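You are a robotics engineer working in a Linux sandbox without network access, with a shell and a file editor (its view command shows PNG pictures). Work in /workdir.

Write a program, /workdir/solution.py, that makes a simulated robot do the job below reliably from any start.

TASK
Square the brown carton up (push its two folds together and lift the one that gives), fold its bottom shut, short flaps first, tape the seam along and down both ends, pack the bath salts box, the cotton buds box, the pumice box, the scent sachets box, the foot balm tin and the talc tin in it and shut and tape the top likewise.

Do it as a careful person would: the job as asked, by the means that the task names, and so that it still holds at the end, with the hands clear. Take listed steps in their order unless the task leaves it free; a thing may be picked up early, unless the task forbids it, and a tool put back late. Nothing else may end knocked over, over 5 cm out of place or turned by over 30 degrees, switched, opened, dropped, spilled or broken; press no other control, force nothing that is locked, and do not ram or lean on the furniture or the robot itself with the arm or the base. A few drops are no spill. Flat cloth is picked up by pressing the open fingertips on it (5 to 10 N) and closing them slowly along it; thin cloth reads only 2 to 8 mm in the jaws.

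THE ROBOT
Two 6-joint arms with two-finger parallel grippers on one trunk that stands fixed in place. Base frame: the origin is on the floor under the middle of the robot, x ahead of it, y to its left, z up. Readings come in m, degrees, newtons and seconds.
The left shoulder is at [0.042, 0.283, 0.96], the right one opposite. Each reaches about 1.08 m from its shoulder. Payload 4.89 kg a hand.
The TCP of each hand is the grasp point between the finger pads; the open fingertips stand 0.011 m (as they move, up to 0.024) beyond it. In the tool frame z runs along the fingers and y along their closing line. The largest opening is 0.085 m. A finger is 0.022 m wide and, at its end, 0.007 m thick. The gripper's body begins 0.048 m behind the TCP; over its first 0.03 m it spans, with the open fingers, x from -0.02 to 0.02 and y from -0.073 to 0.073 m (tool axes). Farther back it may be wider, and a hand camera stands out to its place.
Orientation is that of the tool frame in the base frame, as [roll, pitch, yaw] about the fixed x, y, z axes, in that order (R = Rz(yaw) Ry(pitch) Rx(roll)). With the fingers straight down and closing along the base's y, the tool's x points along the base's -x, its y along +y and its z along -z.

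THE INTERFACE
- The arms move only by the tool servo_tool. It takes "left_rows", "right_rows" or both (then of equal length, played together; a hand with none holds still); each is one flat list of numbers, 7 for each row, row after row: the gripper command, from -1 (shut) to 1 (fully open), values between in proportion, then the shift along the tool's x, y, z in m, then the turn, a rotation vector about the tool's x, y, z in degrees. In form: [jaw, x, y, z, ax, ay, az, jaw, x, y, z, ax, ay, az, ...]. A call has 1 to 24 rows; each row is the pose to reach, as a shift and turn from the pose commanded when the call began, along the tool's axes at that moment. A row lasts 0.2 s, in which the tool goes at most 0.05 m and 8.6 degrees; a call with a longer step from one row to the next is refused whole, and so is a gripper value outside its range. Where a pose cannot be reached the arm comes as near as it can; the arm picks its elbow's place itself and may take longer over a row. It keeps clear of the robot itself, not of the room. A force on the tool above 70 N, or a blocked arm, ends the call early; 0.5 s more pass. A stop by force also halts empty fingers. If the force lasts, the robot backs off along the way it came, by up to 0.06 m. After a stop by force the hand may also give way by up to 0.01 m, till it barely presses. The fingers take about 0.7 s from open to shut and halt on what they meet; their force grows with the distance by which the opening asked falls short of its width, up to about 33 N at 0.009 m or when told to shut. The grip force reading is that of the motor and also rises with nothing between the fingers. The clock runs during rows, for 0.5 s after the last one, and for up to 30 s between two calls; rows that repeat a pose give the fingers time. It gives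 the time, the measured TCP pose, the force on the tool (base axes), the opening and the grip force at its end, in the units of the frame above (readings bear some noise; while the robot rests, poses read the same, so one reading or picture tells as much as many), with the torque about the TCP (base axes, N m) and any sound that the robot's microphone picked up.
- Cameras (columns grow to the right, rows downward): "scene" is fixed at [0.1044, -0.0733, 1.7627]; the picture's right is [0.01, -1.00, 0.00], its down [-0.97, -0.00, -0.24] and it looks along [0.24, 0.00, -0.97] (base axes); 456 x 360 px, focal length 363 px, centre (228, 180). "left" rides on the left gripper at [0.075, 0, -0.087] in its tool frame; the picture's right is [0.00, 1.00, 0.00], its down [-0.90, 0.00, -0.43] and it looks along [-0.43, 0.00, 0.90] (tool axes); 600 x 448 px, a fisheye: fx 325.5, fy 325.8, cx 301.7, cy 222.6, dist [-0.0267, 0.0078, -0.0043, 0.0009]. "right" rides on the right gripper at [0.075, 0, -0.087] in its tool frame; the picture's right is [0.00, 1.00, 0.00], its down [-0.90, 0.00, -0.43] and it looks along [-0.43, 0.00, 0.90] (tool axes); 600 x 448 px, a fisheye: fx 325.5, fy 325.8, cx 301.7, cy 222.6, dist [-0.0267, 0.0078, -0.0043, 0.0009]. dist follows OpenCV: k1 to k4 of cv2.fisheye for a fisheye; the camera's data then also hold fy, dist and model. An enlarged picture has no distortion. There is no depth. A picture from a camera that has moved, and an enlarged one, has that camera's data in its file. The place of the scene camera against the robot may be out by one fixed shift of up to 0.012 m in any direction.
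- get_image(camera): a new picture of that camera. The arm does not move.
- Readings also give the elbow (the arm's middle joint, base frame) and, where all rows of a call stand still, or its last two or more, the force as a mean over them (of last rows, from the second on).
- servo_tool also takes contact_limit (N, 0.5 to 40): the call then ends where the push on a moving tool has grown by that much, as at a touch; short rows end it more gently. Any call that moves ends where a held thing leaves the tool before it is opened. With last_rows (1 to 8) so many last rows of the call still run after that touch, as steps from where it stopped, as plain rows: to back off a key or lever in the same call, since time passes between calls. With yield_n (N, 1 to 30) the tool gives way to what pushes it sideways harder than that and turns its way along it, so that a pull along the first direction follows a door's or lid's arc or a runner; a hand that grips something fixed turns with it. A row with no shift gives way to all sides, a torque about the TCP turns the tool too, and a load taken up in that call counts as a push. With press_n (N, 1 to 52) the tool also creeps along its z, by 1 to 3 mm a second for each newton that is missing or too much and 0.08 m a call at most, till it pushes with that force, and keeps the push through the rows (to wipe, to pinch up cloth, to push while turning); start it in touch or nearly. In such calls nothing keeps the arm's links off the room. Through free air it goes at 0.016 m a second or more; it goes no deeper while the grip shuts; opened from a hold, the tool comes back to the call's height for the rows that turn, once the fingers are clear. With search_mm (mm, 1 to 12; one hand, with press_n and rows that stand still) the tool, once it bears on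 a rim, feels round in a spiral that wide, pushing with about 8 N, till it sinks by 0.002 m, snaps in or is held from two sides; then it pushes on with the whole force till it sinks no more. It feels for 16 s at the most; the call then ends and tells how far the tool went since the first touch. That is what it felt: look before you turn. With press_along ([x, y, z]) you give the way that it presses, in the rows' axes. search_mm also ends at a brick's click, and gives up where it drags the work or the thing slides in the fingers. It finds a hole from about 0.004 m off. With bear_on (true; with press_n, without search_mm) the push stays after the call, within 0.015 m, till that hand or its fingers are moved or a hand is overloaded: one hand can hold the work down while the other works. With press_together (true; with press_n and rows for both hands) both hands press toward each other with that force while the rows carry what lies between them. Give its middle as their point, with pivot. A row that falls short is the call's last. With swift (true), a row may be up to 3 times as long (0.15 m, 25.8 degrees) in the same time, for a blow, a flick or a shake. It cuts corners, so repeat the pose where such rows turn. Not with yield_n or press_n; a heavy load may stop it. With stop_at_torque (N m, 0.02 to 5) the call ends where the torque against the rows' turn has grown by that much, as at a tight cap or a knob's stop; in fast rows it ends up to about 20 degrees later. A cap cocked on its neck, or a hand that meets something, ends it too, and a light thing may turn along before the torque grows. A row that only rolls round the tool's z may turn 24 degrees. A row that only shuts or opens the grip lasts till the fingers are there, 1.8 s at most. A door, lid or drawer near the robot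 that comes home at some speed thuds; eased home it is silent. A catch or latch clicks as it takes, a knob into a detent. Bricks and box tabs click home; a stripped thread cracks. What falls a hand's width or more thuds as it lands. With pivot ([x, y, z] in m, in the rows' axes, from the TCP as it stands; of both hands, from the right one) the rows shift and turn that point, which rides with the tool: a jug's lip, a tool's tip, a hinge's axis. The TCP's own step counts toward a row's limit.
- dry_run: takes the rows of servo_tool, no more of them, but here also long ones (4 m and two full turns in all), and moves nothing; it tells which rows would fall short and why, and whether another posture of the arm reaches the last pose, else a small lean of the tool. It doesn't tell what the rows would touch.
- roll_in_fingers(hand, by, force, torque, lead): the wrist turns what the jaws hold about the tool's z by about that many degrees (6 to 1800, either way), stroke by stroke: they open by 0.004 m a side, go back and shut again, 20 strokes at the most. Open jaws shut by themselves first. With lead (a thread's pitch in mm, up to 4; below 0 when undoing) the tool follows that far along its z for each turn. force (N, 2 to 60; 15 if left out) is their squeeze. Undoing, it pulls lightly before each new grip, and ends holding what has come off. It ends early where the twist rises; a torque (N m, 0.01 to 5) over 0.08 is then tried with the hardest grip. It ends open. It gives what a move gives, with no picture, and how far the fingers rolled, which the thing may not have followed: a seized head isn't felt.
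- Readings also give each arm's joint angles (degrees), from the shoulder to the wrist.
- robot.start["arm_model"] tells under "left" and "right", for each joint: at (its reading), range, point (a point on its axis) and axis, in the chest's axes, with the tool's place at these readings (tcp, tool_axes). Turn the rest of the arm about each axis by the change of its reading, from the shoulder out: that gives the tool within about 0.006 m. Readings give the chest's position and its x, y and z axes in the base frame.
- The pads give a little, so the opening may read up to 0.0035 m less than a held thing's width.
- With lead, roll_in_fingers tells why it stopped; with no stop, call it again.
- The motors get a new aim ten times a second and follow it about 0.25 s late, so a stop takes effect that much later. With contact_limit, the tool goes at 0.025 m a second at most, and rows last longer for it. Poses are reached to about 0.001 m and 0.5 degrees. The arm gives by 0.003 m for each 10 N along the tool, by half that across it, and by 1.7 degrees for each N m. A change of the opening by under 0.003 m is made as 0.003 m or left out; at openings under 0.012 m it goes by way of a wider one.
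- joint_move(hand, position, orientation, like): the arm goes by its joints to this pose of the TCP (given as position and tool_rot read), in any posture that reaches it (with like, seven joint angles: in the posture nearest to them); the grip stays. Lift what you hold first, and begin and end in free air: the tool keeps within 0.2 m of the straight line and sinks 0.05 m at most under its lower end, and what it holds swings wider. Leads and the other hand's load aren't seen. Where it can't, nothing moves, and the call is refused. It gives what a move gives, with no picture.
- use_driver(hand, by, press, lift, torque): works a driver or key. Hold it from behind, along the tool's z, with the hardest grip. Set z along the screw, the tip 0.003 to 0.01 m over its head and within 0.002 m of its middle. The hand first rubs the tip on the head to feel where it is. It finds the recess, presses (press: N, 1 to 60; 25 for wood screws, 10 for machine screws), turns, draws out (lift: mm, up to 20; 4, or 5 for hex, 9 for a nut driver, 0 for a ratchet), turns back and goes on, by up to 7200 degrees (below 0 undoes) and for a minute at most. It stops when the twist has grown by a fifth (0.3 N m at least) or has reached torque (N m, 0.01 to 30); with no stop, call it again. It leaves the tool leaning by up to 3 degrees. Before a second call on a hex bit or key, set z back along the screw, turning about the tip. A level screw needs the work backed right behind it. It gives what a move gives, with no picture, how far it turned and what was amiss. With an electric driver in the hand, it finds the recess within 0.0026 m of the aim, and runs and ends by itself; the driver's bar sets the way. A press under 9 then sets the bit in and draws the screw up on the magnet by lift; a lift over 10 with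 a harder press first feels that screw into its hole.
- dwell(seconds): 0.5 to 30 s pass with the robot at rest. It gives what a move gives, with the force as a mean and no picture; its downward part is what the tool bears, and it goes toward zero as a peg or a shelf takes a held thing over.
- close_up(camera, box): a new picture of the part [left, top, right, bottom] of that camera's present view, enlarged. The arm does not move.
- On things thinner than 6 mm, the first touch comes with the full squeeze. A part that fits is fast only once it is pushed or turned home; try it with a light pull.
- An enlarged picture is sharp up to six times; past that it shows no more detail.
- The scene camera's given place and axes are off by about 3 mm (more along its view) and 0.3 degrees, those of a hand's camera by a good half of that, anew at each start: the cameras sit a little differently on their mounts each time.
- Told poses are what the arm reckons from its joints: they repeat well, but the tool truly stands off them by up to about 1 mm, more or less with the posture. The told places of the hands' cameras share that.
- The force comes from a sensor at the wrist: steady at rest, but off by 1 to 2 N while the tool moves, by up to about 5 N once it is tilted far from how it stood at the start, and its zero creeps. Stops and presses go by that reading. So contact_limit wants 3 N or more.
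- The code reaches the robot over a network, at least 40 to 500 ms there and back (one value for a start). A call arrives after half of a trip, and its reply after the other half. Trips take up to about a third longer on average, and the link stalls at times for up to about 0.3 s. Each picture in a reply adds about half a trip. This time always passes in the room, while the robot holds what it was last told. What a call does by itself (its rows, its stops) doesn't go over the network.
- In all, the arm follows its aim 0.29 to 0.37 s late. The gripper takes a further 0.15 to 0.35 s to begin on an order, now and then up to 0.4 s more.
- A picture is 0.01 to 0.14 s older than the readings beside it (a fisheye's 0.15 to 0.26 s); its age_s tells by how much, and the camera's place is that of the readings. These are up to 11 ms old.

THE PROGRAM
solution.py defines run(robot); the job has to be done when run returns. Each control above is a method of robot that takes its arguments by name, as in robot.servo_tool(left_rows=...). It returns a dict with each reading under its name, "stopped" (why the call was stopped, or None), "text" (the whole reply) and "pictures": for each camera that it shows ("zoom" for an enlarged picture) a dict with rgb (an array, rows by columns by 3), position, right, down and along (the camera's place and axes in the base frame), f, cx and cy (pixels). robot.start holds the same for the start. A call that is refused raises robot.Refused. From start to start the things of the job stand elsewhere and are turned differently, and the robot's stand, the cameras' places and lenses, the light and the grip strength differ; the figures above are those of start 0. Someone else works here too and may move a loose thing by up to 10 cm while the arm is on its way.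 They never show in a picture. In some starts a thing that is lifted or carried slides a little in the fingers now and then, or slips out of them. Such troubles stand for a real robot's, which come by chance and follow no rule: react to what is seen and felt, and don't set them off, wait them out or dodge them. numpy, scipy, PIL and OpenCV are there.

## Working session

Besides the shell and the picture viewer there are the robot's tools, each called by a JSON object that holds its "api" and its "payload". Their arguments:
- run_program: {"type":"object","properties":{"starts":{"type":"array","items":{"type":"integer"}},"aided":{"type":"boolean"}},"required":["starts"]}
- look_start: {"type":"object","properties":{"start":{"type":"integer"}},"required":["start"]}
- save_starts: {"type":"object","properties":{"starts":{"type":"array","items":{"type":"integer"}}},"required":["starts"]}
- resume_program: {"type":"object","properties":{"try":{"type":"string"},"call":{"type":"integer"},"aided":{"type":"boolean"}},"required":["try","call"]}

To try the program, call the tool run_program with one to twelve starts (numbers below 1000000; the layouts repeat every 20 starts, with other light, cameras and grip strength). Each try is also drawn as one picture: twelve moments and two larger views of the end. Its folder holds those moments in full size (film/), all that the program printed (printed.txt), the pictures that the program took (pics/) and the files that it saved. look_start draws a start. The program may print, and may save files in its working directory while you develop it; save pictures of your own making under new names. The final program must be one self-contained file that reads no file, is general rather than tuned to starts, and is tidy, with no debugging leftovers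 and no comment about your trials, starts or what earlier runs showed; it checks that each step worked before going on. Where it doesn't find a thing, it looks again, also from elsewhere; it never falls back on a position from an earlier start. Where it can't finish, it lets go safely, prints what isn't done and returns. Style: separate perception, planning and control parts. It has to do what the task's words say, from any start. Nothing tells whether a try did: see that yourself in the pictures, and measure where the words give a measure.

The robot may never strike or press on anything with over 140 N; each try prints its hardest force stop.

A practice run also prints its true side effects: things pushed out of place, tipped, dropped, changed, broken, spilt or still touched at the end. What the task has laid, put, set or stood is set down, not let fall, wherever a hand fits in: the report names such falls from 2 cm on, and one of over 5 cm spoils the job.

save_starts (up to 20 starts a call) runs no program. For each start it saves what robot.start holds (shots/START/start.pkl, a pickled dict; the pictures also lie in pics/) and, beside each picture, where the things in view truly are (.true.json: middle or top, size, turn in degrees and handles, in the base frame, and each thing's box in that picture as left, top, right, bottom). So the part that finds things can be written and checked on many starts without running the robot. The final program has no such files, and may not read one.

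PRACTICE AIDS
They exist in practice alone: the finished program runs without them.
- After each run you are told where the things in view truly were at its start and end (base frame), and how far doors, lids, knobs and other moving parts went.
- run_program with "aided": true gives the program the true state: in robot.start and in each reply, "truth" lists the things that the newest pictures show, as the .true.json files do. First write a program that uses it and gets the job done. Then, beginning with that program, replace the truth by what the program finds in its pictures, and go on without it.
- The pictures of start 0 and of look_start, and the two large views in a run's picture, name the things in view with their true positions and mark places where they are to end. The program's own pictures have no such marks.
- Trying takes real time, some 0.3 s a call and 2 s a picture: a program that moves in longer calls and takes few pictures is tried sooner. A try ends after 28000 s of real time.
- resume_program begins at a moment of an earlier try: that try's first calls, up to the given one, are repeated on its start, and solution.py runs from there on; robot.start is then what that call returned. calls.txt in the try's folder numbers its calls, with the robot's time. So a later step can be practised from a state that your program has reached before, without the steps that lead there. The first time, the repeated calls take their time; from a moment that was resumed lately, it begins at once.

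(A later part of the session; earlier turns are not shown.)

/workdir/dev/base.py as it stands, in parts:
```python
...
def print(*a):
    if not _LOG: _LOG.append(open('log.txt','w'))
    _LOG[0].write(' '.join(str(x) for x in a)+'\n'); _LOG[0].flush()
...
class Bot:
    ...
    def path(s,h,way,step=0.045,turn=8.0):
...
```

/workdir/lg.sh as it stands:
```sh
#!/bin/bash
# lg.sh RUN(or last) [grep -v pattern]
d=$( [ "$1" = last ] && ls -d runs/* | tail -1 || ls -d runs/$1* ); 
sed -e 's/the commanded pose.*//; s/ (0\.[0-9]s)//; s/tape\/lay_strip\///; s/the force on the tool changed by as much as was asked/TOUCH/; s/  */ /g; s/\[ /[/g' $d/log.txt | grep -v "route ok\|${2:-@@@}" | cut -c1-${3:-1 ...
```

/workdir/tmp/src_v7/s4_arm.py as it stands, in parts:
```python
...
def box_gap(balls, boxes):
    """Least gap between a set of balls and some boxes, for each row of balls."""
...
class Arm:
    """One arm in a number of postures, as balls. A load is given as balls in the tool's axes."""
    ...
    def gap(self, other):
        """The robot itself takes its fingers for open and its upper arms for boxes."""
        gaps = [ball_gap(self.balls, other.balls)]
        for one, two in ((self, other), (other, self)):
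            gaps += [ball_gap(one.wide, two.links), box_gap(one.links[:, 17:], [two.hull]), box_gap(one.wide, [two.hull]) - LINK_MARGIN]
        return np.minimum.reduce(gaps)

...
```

```bash
cd /workdir && ./lg.sh 048_start19 "near sup\|search sup" 260 | awk '$1>=255 && $1<=277' ; echo; ./lg.sh 048_start18 "near sup\|search sup" 260 | awk '$1>=286 && $1<=315'
```

```text
257 622 find_carton sup 0.88 merit 3.78 [433.7 135.1] yaw -110.4 skew 0.0 roll -360 [0 0] [90 90] moved [-3.1 3.2] | c[433.5 132.5 800. ] dir -18.7 ktf=1 kw=92 ftf=-1 ltf=0 rBf=90 rtf=0 rw=88
258 624 pack_one r z988 e0.2 F[1. -2.3 -1.1] T[2.8 1.7 -1.7] o47.6 g11
260 632 pack_one r z826 e0.4 F[1.1 -1.3 0.1] T[2.3 1.4 -1.4] o47.3 g11
261 634 pack_one r z826 e0.5 F[1.2 -1.8 -0.6] T[2.5 1.9 -1.8] o47.3 g11
262 636 MSG stopped in row 8 (right hand): TOUCH; 
262 636 pack_one/put_down r z817 e0.0 F[0.5 -2. 1.4] T[2.2 1.6 -1.3] o47.6 g11
263 638 pack_one/put_down/let_go/grip r z817 e0.1 F[0.6 -2.1 -0.4] T[2.8 1. -1.3] o56.8 g0
264 640 pack_one/put_down r z980 e0.3 F[0.5 -1.8 -0.5] T[2.1 0.9 -1.4] o56.8 g0
264 640 === STEP 12
264 640 plan_packing foot balm tin ['left'] room 10 lean 0
266 648 MSG stopped in row 11 (left hand): the arm was blocked (arm near the other arm); 
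266 648 SETBACK <run_path>.Setback: stopped in row 11 (left hand): the arm was blocked (arm near the other arm); 
270 655 find_carton sup 0.84 merit 2.84 [433.5 135.3] yaw -111.6 skew 0.0 roll -360 [0 0] [90 90] moved [-3.2 3.4] | c[433.5 132.5 800. ] dir -18.7 ktf=1 kw=92 fBf=90 ftf=-1 ltf=0 rBf=90 rtf=0 rw=88
270 655 plan_packing foot balm tin ['left'] room 10 lean 0
272 662 MSG left hand out of reach, approached as far as the arm can: row 2 (row 2: the arm would meet the other arm; short by 0.027 m and 4.0 degrees)
272 662 MSG right hand out of reach, approached as far as the arm can: row 2 (row 2: the arm would meet the other arm; short by 0.02 m and 3.0 degrees)
272 662 joints [61. 33.6 86.2 121.7 96. 86.2 -24.9 -14.2 80.3 69.1 88.7 -23.4]
272 662 route OFF crossing [] [-2. -2.6 -0.6 -1.4 6. 2.3 5.1 0.8 0.3 4.1 -1.3 6.6]
273 663 MSG left hand out of reach, approached as far as the arm can: row 1 (row 1: the arm would meet the other arm; short by 0.021 m and 3.0 degrees)
273 663 MSG right hand out of reach, approached as far as the arm can: row 1 (row 1: the arm would meet the other arm; short by 0.011 m and 1.0 degrees)
273 663 MSG stopped in row 1 (left hand): the arm was blocked (arm near the other arm); 
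273 663 joints [61. 33.6 86.3 121.8 96. 86.2 -24.9 -14.2 80.3 69.1 88.7 -23.4]
273 663 route OFF crossing [] [-2. -2.6 -0.5 -1.3 6. 2.3 5.1 0.8 0.3 4.1 -1.3 6.6]
274 663 MSG left hand out of reach, approached as far as the arm can: row 1 (row 1: the arm would meet the other arm; short by 0.021 m and 3.0 degrees)
274 663 MSG right hand out of reach, approached as far as the arm can: row 1 (row 1: the arm would meet the other arm; short by 0.011 m and 1.0 degrees)
274 663 MSG stopped in row 1 (left hand): the arm was blocked (arm near the other arm); 
274 663 joints [61. 33.6 86.2 121.8 96. 86.2 -24.9 -14.2 80.3 69.1 88.7 -23.4]
274 663 route OFF crossing [] [-2. -2.6 -0.6 -1.3 6. 2.3 5.1 0.8 0.3 4.1 -1.3 6.6]
275 664 MSG left hand out of reach, approached as far as the arm can: row 1 (row 1: the arm would meet the other arm; short by 0.021 m and 3.0 degrees)
275 664 MSG right hand out of reach, approached as far as the arm can: row 1 (row 1: the arm would meet the other arm; short by 0.011 m and 1.0 degrees)
275 664 MSG stopped in row 1 (left hand): the arm was blocked (arm near the other arm); 
275 664 joints [61. 33.6 86.2 121.8 96. 86.2 -24.9 -14.2 80.3 69.1 88.7 -23.4]
275 664 route OFF crossing [] [-2. -2.6 -0.6 -1.3 6. 2.3 5.1 0.8 0.3 4.1 -1.3 6.6]
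276 665 MSG left hand out of reach, approached as far as the arm can: row 1 (row 1: the arm would meet the other arm; short by 0.021 m and 3.0 degrees)
276 665 MSG right hand out of reach, approached as far as the arm can: row 1 (row 1: the arm would meet the other arm; short by 0.011 m and 1.0 degrees)
276 665 MSG stopped in row 1 (left hand): the arm was blocked (arm near the other arm); 
276 665 joints [61. 33.6 86.2 121.8 96. 86.2 -24.9 -14.2 80.3 69.1 88.7 -23.4]
276 665 route OFF crossing [] [-2. -2.6 -0.6 -1.3 6. 2.3 5.1 0.8 0.3 4.1 -1.3 6.6]
276 665 SETBACK <run_path>.Setback: the arms do not follow their route ['pack_one', 'take_good', 'approach', 'travel']

286 769 pack_one l z794 e0.5 F[0.2 -0.9 -0.3] T[1.4 -0.1 0.1] o49.6 g17
287 770 pack_one l z794 e0.6 F[0.2 -0.9 -0.3] T[1.4 0. 0.1] o49.6 g17
288 773 MSG stopped in row 8 (left hand): TOUCH; 
288 773 pack_one/put_down l z782 e0.0 F[0.8 -1.2 1.5] T[1.7 0.6 0.2] o49.6 g17
289 775 pack_one/put_down/let_go/grip l z782 e0.0 F[0.6 -1.2 0.4] T[1.7 0.5 0.3] o58.5 g0
290 778 pack_one/put_down l z977 e0.2 F[0.5 -1. -0.4] T[1.7 0.3 0. ] o58.5 g0
290 778 === STEP 13
290 778 plan_packing talc tin ['left'] room 10 lean 0
294 795 MSG left hand out of reach, approached as far as the arm can: row 1 (row 1: the arm would meet the other arm; short by 0.01 m and 1.0 degrees)
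294 795 joints [59.1 34.5 87.7 122.5 91. 97.2 -30.2 -15.2 80.2 65.2 89.9 -30.1]
294 795 route OFF crossing [] [-0.4 -0.2 -0.3 -0.2 1. -1.2 -0.2 -0.2 0.2 0.2 -0.1 -0.1]
295 796 MSG left hand out of reach, approached as far as the arm can: row 1 (row 1: the arm would meet the other arm; short by 0.01 m and 1.0 degrees)
295 796 joints [59.1 34.5 87.7 122.5 91. 97.2 -30.1 -14.8 79.8 64.7 89.9 -30.1]
295 796 route OFF crossing [] [-0.4 -0.2 -0.3 -0.2 1. -1.2 -0.1 0.2 -0.2 -0.3 -0.1 -0.1]
296 797 MSG left hand out of reach, approached as far as the arm can: row 1 (row 1: the arm would meet the other arm; short by 0.009 m and 1.0 degrees)
296 797 joints [59.2 34.5 87.7 122.5 91. 97.3 -29.7 -15. 80. 65.2 90.3 -29.7]
296 797 route OFF crossing [] [-0.3 -0.2 -0.3 -0.2 1. -1.1 0.3 0. 0. 0.2 0.3 0.3]
297 798 MSG stopped in row 1 (left hand): the arm was blocked (arm near the other arm); 
297 798 SETBACK <run_path>.Setback: stopped in row 1 (left hand): the arm was blocked (arm near the other arm); 
300 804 find_carton sup 0.88 merit 2.90 [423.5 80.5] yaw -111.8 skew 0.0 roll -360 [0 0] [90 90] moved [3. 3.1] | c[419. 80.5 800. ] dir 69.1 c[419.5 80.5 800. ] dir -19.4 ktf=1 kw=92 fBf=90 ftf=0 ltf=0 lw=88 rBf=90 rtf=-0 rw=88
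300 804 plan_packing talc tin ['left'] room 10 lean 0
301 810 MSG left hand out of reach, approached as far as the arm can: row 18 (row 18: the arm would meet the other arm; short by 0.009 m and 2.0 degrees)
301 810 MSG right hand out of reach, approached as far as the arm can: row 18 (row 18: the arm would meet the other arm; short by 0.015 m and 3.0 degrees)
301 810 joints [59.5 34.1 87.6 121. 91.2 99.5 -28. -13.7 79.4 65.3 89.7 -25.1]
301 810 route OFF crossing [] [0. -0.6 -0.4 -1.7 1.2 1.1 2. 1.3 -0.6 0.3 -0.3 4.9]
302 811 MSG left hand out of reach, approached as far as the arm can: row 1 (row 1: the arm would meet the other arm; short by 0.009 m and 2.0 degrees)
302 811 MSG right hand out of reach, approached as far as the arm can: row 1 (row 1: the arm would meet the other arm; short by 0.015 m and 3.0 degrees)
302 811 joints [59.5 34.1 87.6 121. 91.2 99.5 -27.9 -13.6 79.4 65.3 89.7 -25. ]
302 811 route OFF crossing [] [0. -0.6 -0.4 -1.7 1.2 1.1 2.1 1.4 -0.6 0.3 -0.3 5. ]
303 812 MSG left hand out of reach, approached as far as the arm can: row 1 (row 1: the arm would meet the other arm; short by 0.01 m and 2.0 degrees)
303 812 MSG right hand out of reach, approached as far as the arm can: row 1 (row 1: the arm would meet the other arm; short by 0.015 m and 3.0 degrees)
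303 812 joints [59.5 34.1 87.6 121. 91.2 99.5 -27.9 -13.6 79.4 65.3 89.7 -25. ]
303 812 route OFF crossing [] [0. -0.6 -0.4 -1.7 1.2 1.1 2.1 1.4 -0.6 0.3 -0.3 5. ]
304 813 MSG left hand out of reach, approached as far as the arm can: row 1 (row 1: the arm would meet the other arm; short by 0.009 m and 2.0 degrees)
304 813 MSG right hand out of reach, approached as far as the arm can: row 1 (row 1: the arm would meet the other arm; short by 0.015 m and 3.0 degrees)
304 813 joints [59.5 34.1 87.6 121. 91.2 99.5 -27.9 -13.6 79.4 65.3 89.7 -25. ]
304 813 route OFF crossing [] [0. -0.6 -0.4 -1.7 1.2 1.1 2.1 1.4 -0.6 0.3 -0.3 5. ]
305 814 MSG left hand out of reach, approached as far as the arm can: row 1 (row 1: the arm would meet the other arm; short by 0.009 m and 2.0 degrees)
305 814 MSG right hand out of reach, approached as far as the arm can: row 1 (row 1: the arm would meet the other arm; short by 0.015 m and 3.0 degrees)
305 814 joints [59.5 34.1 87.6 121. 91.2 99.5 -27.9 -13.6 79.4 65.3 89.7 -25. ]
305 814 route OFF crossing [] [0. -0.6 -0.4 -1.7 1.2 1.1 2.1 1.4 -0.6 0.3 -0.3 5. ]
305 814 SETBACK <run_path>.Setback: the arms do not follow their route ['pack_one', 'take_good', 'approach', 'travel']
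308 820 find_carton sup 0.85 merit 2.73 [423.4 81. ] yaw -111.7 skew 0.0 roll -360 [0 0] [90 90] moved [-0.1 0.5] | c[419. 80.5 800. ] dir 69.1 c[419.5 80.5 800. ] dir -19.4 ktf=1 kw=92 ftf=0 ltf=0 lw=88 rBf=90 rtf=-0 rw=88
308 820 plan_packing talc tin ['left'] room 10 lean 0
309 826 MSG left hand out of reach, approached as far as the arm can: row 18 (row 18: the arm would meet the other arm; short by 0.011 m and 2.0 degrees)
309 826 MSG right hand out of reach, approached as far as the arm can: row 18 (row 18: the arm would meet the other arm; short by 0.01 m and 2.0 degrees)
309 826 joints [59.5 34.1 87.4 120.6 91.5 99.7 -28.6 -14. 79.4 65.1 89.7 -26.8]
309 826 route OFF crossing [] [0. -0.6 -0.6 -2.1 1.5 1.3 1.4 1. -0.6 0.1 -0.3 3.2]
310 827 MSG stopped in row 1 (left hand): the arm was blocked (arm near the other arm); 
310 827 SETBACK <run_path>.Setback: stopped in row 1 (left hand): the arm was blocked (arm near the other arm); 
313 832 find_carton sup 0.87 merit 2.90 [423.4 80.9] yaw -111.8 skew 0.0 roll -360 [0 0] [90 90] moved [0. -0.1] | c[419. 80.5 800. ] dir 69.1 c[419.5 80.5 800. ] dir -19.4 ktf=1 kw=92 ftf=0 ltf=0 lw=88 rBf=90 rtf=-0 rw=88
313 832 plan_packing talc tin ['left'] room 10 lean 0
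314 838 MSG stopped in row 19 (left hand): the arm was blocked (arm near the other arm); 
314 838 SETBACK <run_path>.Setback: stopped in row 19 (left hand): the arm was blocked (arm near the other arm); 
314 838 === STEP 14
```

```bash
cd /workdir && ./lg.sh 048_start15 "@@" 200 | awk '$1>=148 && $1<=176' | tail -32; ls runs/048_start15 | tr '\n' ' ' | cut -c1-600
```

```text
148 397 press/go l z992 e3.0 F[0.8 6. -6. ] T[6. -7.4 1.5] o22.4 g30
149 399 press/go l z972 e3.3 F[0.5 5.3 -6.6] T[4.9 -7.8 2.3] o22.4 g30
150 405 MSG heard: snap
150 405 go l z1126 e2.0 F[-2.3 0.5 -7.3] T[0. -4.9 1.1] o22.4 g31
151 407 back_off r z993 e8.8 F[1.4 0.7 0.5] T[-0.8 1. 1.2] o18.0 g0
152 407 gauge du -0.3 dw -2.0 true du 3.5 dw 0.5
154 415 MSG stopped in row 19 (left hand): the held thing left the tool; 
154 415 SETBACK <run_path>.Setback: stopped in row 19 (left hand): the held thing left the tool; 
155 417 empty_hands/let_go/grip l z904 e0.2 F[-1.9 -1. -1.5] T[-1. -1.1 2.5] o84.8 g0
158 421 find_carton sup 0.67 merit 1.98 [426.2 85.4] yaw -120.3 skew 0.0 roll -180 [0 0] [90 90] moved [1.6 -40.4] | c[427.5 86. 874. ] dir 60.2 c[427. 86. 874.] dir 148.8 kBf=90 kw=92 fBf=90 lBf=90 l
158 421 find_carton sup 0.66 merit 2.26 [426.4 85.8] yaw -120.4 skew 0.0 roll -180 [0 0] [85 48] moved [1.7 -40. ] | c[427.5 86. 874. ] dir 60.2 c[427. 86. 874.] dir 148.8 kBf=90 kw=92 fBf=90 lBf=90 l
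158 421 search sup 0.82 merit 1.04 up 1.00 tape gun [465.4 264.5] 3.6 err [-1.6 -1.5] 0.6
162 432 search sup 0.91 merit 2.35 up 1.00 tape gun [465.7 266.1] 3.2 err [-1.3 0.1] 0.2 (1.2s)
162 432 REVIEW moved by [53.8 -92.5] tape gun [465.7 266.1] 3.2 err [-1.3 0.1] 0.2
166 440 near sup 0.84 tape gun [467.7 266.1] 2.7 err [0.7 0.1] -0.3
166 440 search sup 0.85 merit 2.13 up 1.00 tape gun [467.7 266.1] 2.7 err [0.7 0.1] -0.3 (1.2s)
169 445 find_carton sup 0.84 merit 2.98 [429. 85.4] yaw -119.1 skew 0.0 roll -180 [0 0] [90 90] moved [2.8 0.1] | c[427.5 86. 874. ] dir 60.2 c[427. 86. 874.] dir 148.8 kBf=90 kw=92 fBf=90 lBf=90 lw=8
172 448 tape_seen [1.0, 1.0, 1.0]
172 448 === STEP 6
176 457 near sup 0.86 tape gun [467.8 266.1] 2.8 err [0.8 0.1] -0.2
176 457 search sup 0.87 merit 2.19 up 1.00 tape gun [467.8 266.1] 2.8 err [0.8 0.1] -0.2 (1.2s)
176 457 SETBACK <run_path>.Setback: the arms have no room ['restore_gun', 'take_gun', 'pick_option']
calls.txt film film.png log.txt pics printed.txt solution.py state1.pkl state2.pkl state3.pkl state4.pkl state5.pkl state6.pkl state7.pkl v0003.pkl v0005.pkl v0006.pkl v0009.pkl v0010.pkl v0012.pkl v0013.pkl v0022.pkl v0023.pkl v0031.pkl v0032.pkl v0035.pkl v0042.pkl v0043.pkl v0047.pkl v0048.pkl v0049.pkl v0056.pkl v0057.pkl v0062.pkl v0063.pkl v0064.pkl v0069.pkl v0070.pkl v0072.pkl v0073.pkl v0074.pkl v0085.pkl v0086.pkl v0088.pkl v0090.pkl v0092.pkl v0095.pkl v0099.pkl v0103.pkl v0111.pkl v0112.pkl v0113.pkl v0114.pkl v0143.pkl v0152.pkl v0157.pkl v0158.pkl v0160.pkl v0162.pkl v0164.pkl v0
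```

View /workdir/runs/048_start15/film.png

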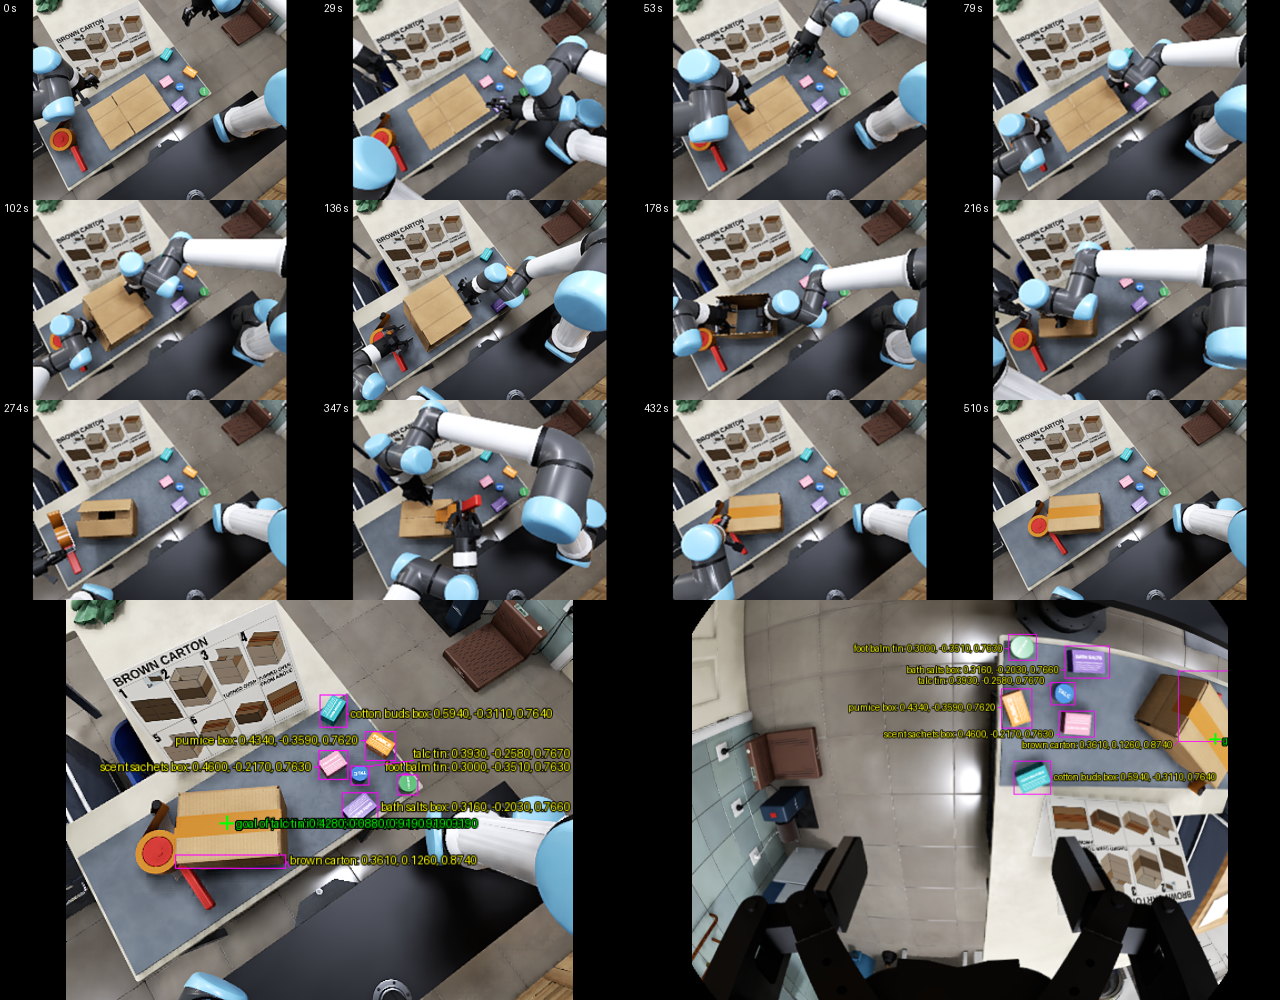

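```bash
cd /workdir && cat > tmp/mg.py <<'E'
import sys; sys.path.insert(0,'/workdir')
import numpy as np
exec(open('/workdir/src/s1_geom.py').read()); exec(open('/workdir/src/s2_things.py').read()); exec(open('/workdir/src/s4_arm.py').read())
np.set_printoptions(precision=3,suppress=True,linewidth=200)
names=['sh']*5+['up']*12+['kn']*4+['fo']*14+['w1']*6+['w2']*5+['w3']*4+['hand']*40
def rep(l,r):
    a,b=Arm('left',np.array([l]),0.085),Arm('right',np.array([r]),0.085)
    A,B=a.balls[0],b.balls[0]
    d=np.linalg.norm(A[:,None,:3]-B[None,:,:3],axis=-1)-A[:,None,3]-B[None,:,3]
    best={}
    for i in range(len(A)):
        for j in range(len(B)):
            k=(names[i],names[j])
            if d[i,j]<best.get(k,(9,))[0]: best[k]=(d[i,j],i,j)
    print('gap %.3f'%a.gap(b)[0], [(k,round(v[0]*1e3),v[1],v[2]) for k,v in sorted(best.items(),key=lambda kv:kv[1][0])[:4]], 'hull',box_gap(a.balls[:,17:],[b.hull]))
    k,v=min(best.items(),key=lambda kv:kv[1][0]); print('   ',A[v[1]],B[v[2]],'tcp',a.tools[0,:3,3],'x',a.tools[0,:3,0])
rep([59.1,34.5,87.7,122.5,91,97.2],[-30.2,-15.2,80.2,65.2,89.9,-30.1])
rep([59.5,34.1,87.6,121,91.2,99.5],[-28,-13.7,79.4,65.3,89.7,-25.1])
rep([61,33.6,86.2,121.7,96,86.2],[-24.9,-14.2,80.3,69.1,88.7,-23.4])
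rep([63,36.2,86.8,123.1,90,83.9],[-30,-15,80,65,90,-30])
E
python3 tmp/mg.py; ls tmp/*.py | tr '\n' ' '
```

```text
gap -0.030 [(('hand', 'sh'), 2, 52, 4), (('hand', 'up'), 25, 52, 5), (('w3', 'sh'), 65, 49, 4), (('w3', 'up'), 83, 49, 6)] hull [-0.022]
    [ 0.23  -0.275  0.958  0.021] [ 0.139 -0.283  0.96   0.068] tcp [ 0.295 -0.225  0.86 ] x [-0.787 -0.617 -0.017]
gap -0.024 [(('hand', 'sh'), 3, 52, 4), (('hand', 'up'), 25, 52, 5), (('w3', 'sh'), 66, 49, 4), (('w3', 'up'), 82, 49, 7)] hull [-0.016]
    [ 0.226 -0.275  0.961  0.021] [ 0.134 -0.28   0.96   0.068] tcp [ 0.289 -0.222  0.863] x [-0.766 -0.642 -0.023]
gap -0.025 [(('hand', 'sh'), 0, 52, 4), (('hand', 'up'), 22, 52, 5), (('w3', 'sh'), 70, 49, 4), (('w2', 'up'), 77, 43, 9)] hull [-0.017]
    [ 0.214 -0.267  0.973  0.021] [ 0.127 -0.277  0.96   0.068] tcp [ 0.297 -0.23   0.882] x [-0.898 -0.426 -0.106]
gap -0.050 [(('hand', 'sh'), -50, 52, 4), (('hand', 'up'), -25, 52, 5), (('w3', 'sh'), 19, 49, 4), (('w3', 'up'), 35, 49, 6)] hull [-0.035]
    [ 0.175 -0.275  0.948  0.021] [ 0.139 -0.283  0.96   0.068] tcp [ 0.25  -0.247  0.848] x [-0.934 -0.357 -0.   ]
tmp/P.py tmp/a.py tmp/a1.py tmp/bg.py tmp/col.py tmp/d1.py tmp/d2.py tmp/d3.py tmp/d4.py tmp/dm.py tmp/e.py tmp/e45.py tmp/e46.py tmp/ed.py tmp/ex2.py tmp/ex3.py tmp/ex4.py tmp/ex5.py tmp/ex6.py tmp/explore.py tmp/fake.py tmp/fg.py tmp/fg2.py tmp/g1.py tmp/g3.py tmp/g4.py tmp/gg.py tmp/gg2.py tmp/gg3.py tmp/gg4.py tmp/gg5.py tmp/gg6.py tmp/gs.py tmp/gt.py tmp/h1.py tmp/h7.py tmp/h7b.py tmp/h7c.py tmp/h7d.py tmp/lf.py tmp/lib.py tmp/mg.py tmp/mu.py tmp/mu2.py tmp/pt.py tmp/pt1.py tmp/r1.py tmp/r2.py tmp/r3.py tmp/rect.py tmp/rv.py tmp/sa.py tmp/t.py tmp/tab.py tmp/vw.py tmp/why.py tmp/zt.py tmp/zv.py 
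```

```bash
cd /workdir && ./lg.sh 048_start12 "search sup" 170 | awk '$1>=235 && $1<=252' ; echo; ./lg.sh 048_start14 "search sup" 170 | awk '$1>=205 && $1<=222'; echo;  ./lg.sh 048_start23 "search sup" 230 | awk '$1>=68 && $1<=90'
```

```text
235 550 pack_one/put_down r z983 e0.3 F[0.6 0.7 -1.9] T[-2.2 1. -1.1] o54.0 g0
235 550 === STEP 10
235 550 plan_packing pumice box ['right'] room 10 lean 12
237 555 near sup 0.79 pumice box [410. -176.9] 89.2 err [-0. -1.9] -0.8
238 556 pack_one/take_good r z804 e0.9 F[0.5 0.1 -0.7] T[-0.4 0.7 -0.5] o64.1 g0
239 558 pack_one/take_good r z776 e0.8 F[0.6 0.2 -1.2] T[-0.6 0.8 -0.5] o64.1 g0
240 560 pack_one/take_good/grip r z776 e0.9 F[0.3 0.3 -0.9] T[-0.7 0.3 -0.4] o40.0 g0
241 562 pack_one/take_good/grip r z776 e0.9 F[0.7 0.3 -1.1] T[-0.7 1. -0.5] o64.1 g0
241 562 SETBACK <run_path>.Setback: the pumice box is not in the fingers ['pack_one', 'take_good']
244 568 find_carton sup 0.79 merit 2.61 [376. 193.7] yaw -100.6 skew 0.0 roll -360 [0 0] [90 90] moved [-1.8 0.7] | c[375.5 194. 800. ] dir 79.9 ktf=1 ftf=0 lBf=90 ltf=0 
244 568 plan_packing pumice box ['right'] room 10 lean 12
246 572 near sup 0.00 pumice box [410. -176.9] 89.2 err [85. -30.9] -1.8
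250 578 near sup 0.00 pumice box [410. -176.9] 89.2 err [85. -30.9] -1.8
250 578 plan_packing pumice box ['left'] room 10 lean 12

205 488 pack_one/put_down l z986 e0.6 F[1. -0.5 1.1] T[0.9 1.4 0.8] o58.1 g0
205 488 === STEP 9
205 488 plan_packing cotton buds box ['left'] room 10 lean -36
207 494 near sup 0.90 cotton buds box [584.6 -156.6] 136.6 err [-1.4 1.4] 0.6
208 495 pack_one/take_good l z812 e0.4 F[-1.1 -1.5 1.4] T[2.6 0. 1.6] o66.0 g0
209 497 pack_one/take_good l z779 e0.2 F[-1.2 -1.5 0.9] T[2.4 -0.5 1.7] o66.0 g0
210 499 pack_one/take_good/grip l z779 e0.2 F[-1.2 -2. 0.7] T[2.8 -0.5 2. ] o42.0 g0
211 501 pack_one/take_good/grip l z779 e0.2 F[-1.2 -1.8 0.9] T[2.8 -0.4 1.8] o66.0 g0
211 501 SETBACK <run_path>.Setback: the cotton buds box is not in the fingers ['pack_one', 'take_good']
214 506 find_carton sup 0.85 merit 3.72 [674. 99.2] yaw -125.9 skew 0.0 roll -360 [0 0] [90 90] moved [2.2 1. ] | c[672.5 101. 800. ] dir -34.7 ktf=1 kw=91 ftf=-0 ltf=0 r
218 515 REVIEW moved by [16.1 86.2] cotton buds box [600.7 -70.4] 134.8 err [0.7 -0.4] -0.2
218 515 plan_carry None (1.5s)
218 515 plan_packing cotton buds box ['right'] room 7 lean -24
220 523 near sup 0.96 cotton buds box [600.2 -69.2] 134.7 err [0.2 0.8] -0.3
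221 524 pack_one/take_good r z813 e0.5 F[1.1 1.3 0.9] T[-1.8 1.3 1.3] o60.5 g0
222 526 pack_one/take_good r z780 e0.6 F[1.2 1. 1.6] T[-2. 1. 1.2] o60.5 g0

68 177 fold_short_flaps/come_beside l z1000 e0.5 F[0.6 0.6 2.2] T[0.6 1. -0.6] o60.0 g0 r z1000 e0.5 F[-0.8 -0.3 -0.1] T[0.3 -1.1 -0.1] o60.0 g0
71 177 find_carton sup 0.79 merit 3.35 [477.9 199.1] yaw -110.1 skew -0.3 roll 180 [0 0] [0 0] moved [1.1 -0.7] | c[477.5 197. 874. ] dir -110.1 c[478. 197.5 874. ] dir -20.2 kBf=0 kw=90 fBf=0 lBf=0 ltf=0 lw=90 rBf=-0 rtf=-0 rw=90
73 187 fold_short_flaps l z897 e1.2 F[0.1 -0.4 5.3] T[0.6 0.7 -0.5] o60.4 g0 r z898 e1.2 F[0.3 1.2 2.8] T[-0.2 0.4 0.1] o60.0 g0
74 190 fold_short_flaps l z1044 e0.6 F[0.5 0.6 1.6] T[0.4 1.1 -0.5] o60.0 g0 r z1045 e0.3 F[-0.6 0.4 -0.1] T[-0.6 -1.1 -0.4] o60.0 g0
77 192 find_carton sup 0.72 merit 2.97 [477.9 197.7] yaw -109.2 skew 0.0 roll 180 [0 0] [80 0] moved [1.1 -2.1] | c[478. 197.5 874. ] dir -109.3 c[478. 197.5 874. ] dir -20.9 kBf=0 kw=92 fBf=0 lBf=72 ltf=0 lw=88 rBf=74 rw=88
77 192 find_carton sup 0.76 merit 3.35 [478.2 201.9] yaw -110.2 skew 3.8 roll 180 [0 0] [0 0] moved [1.4 2. ] | c[478. 197.5 874. ] dir -109.3 c[478. 197.5 874. ] dir -20.9 kBf=0 kw=92 fBf=0 lBf=72 ltf=0 lw=88 rBf=74 rw=88
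77 192 SETBACK <run_path>.Setback: the short flaps stand up again ['fold_short_flaps']
80 194 find_carton sup 0.75 merit 3.17 [478.5 201.3] yaw -110.2 skew 3.6 roll 180 [0 0] [0 0] moved [0.2 -0.6] | c[478. 197.5 874. ] dir -109.3 c[478. 197.5 874. ] dir -20.9 kBf=0 kw=92 fBf=0 lBf=72 ltf=0 lw=88 rBf=74 rw=88
82 200 fold_short_flaps/come_beside l z1000 e0.6 F[0.9 0.9 2.2] T[0.3 1.3 -0.5] o60.0 g0 r z1000 e0.8 F[-1.2 -0.4 0. ] T[0.4 -1.7 -0.4] o60.0 g0
85 200 find_carton sup 0.66 merit 2.28 [479. 199.9] yaw -108.9 skew 1.3 roll 180 [0 0] [0 0] moved [0.6 -1.4] | c[478. 197.5 874. ] dir -109.3 c[478. 197.5 874. ] dir -20.9 kBf=0 kw=92 fBf=0 lBf=72 ltf=0 lw=88 rBf=74 rw=88
87 210 fold_short_flaps l z897 e0.8 F[0. -0.4 5. ] T[0.3 0.3 -0.8] o60.4 g0 r z898 e1.5 F[-1. 1.4 2.1] T[0. -0.4 -0.7] o60.4 g0
88 213 fold_short_flaps l z1045 e0.7 F[0.5 0.7 1.9] T[0.4 1. -0.6] o60.0 g0 r z1045 e0.3 F[-1.3 1.2 -0.8] T[-1.1 -2.1 -1. ] o60.0 g0
```

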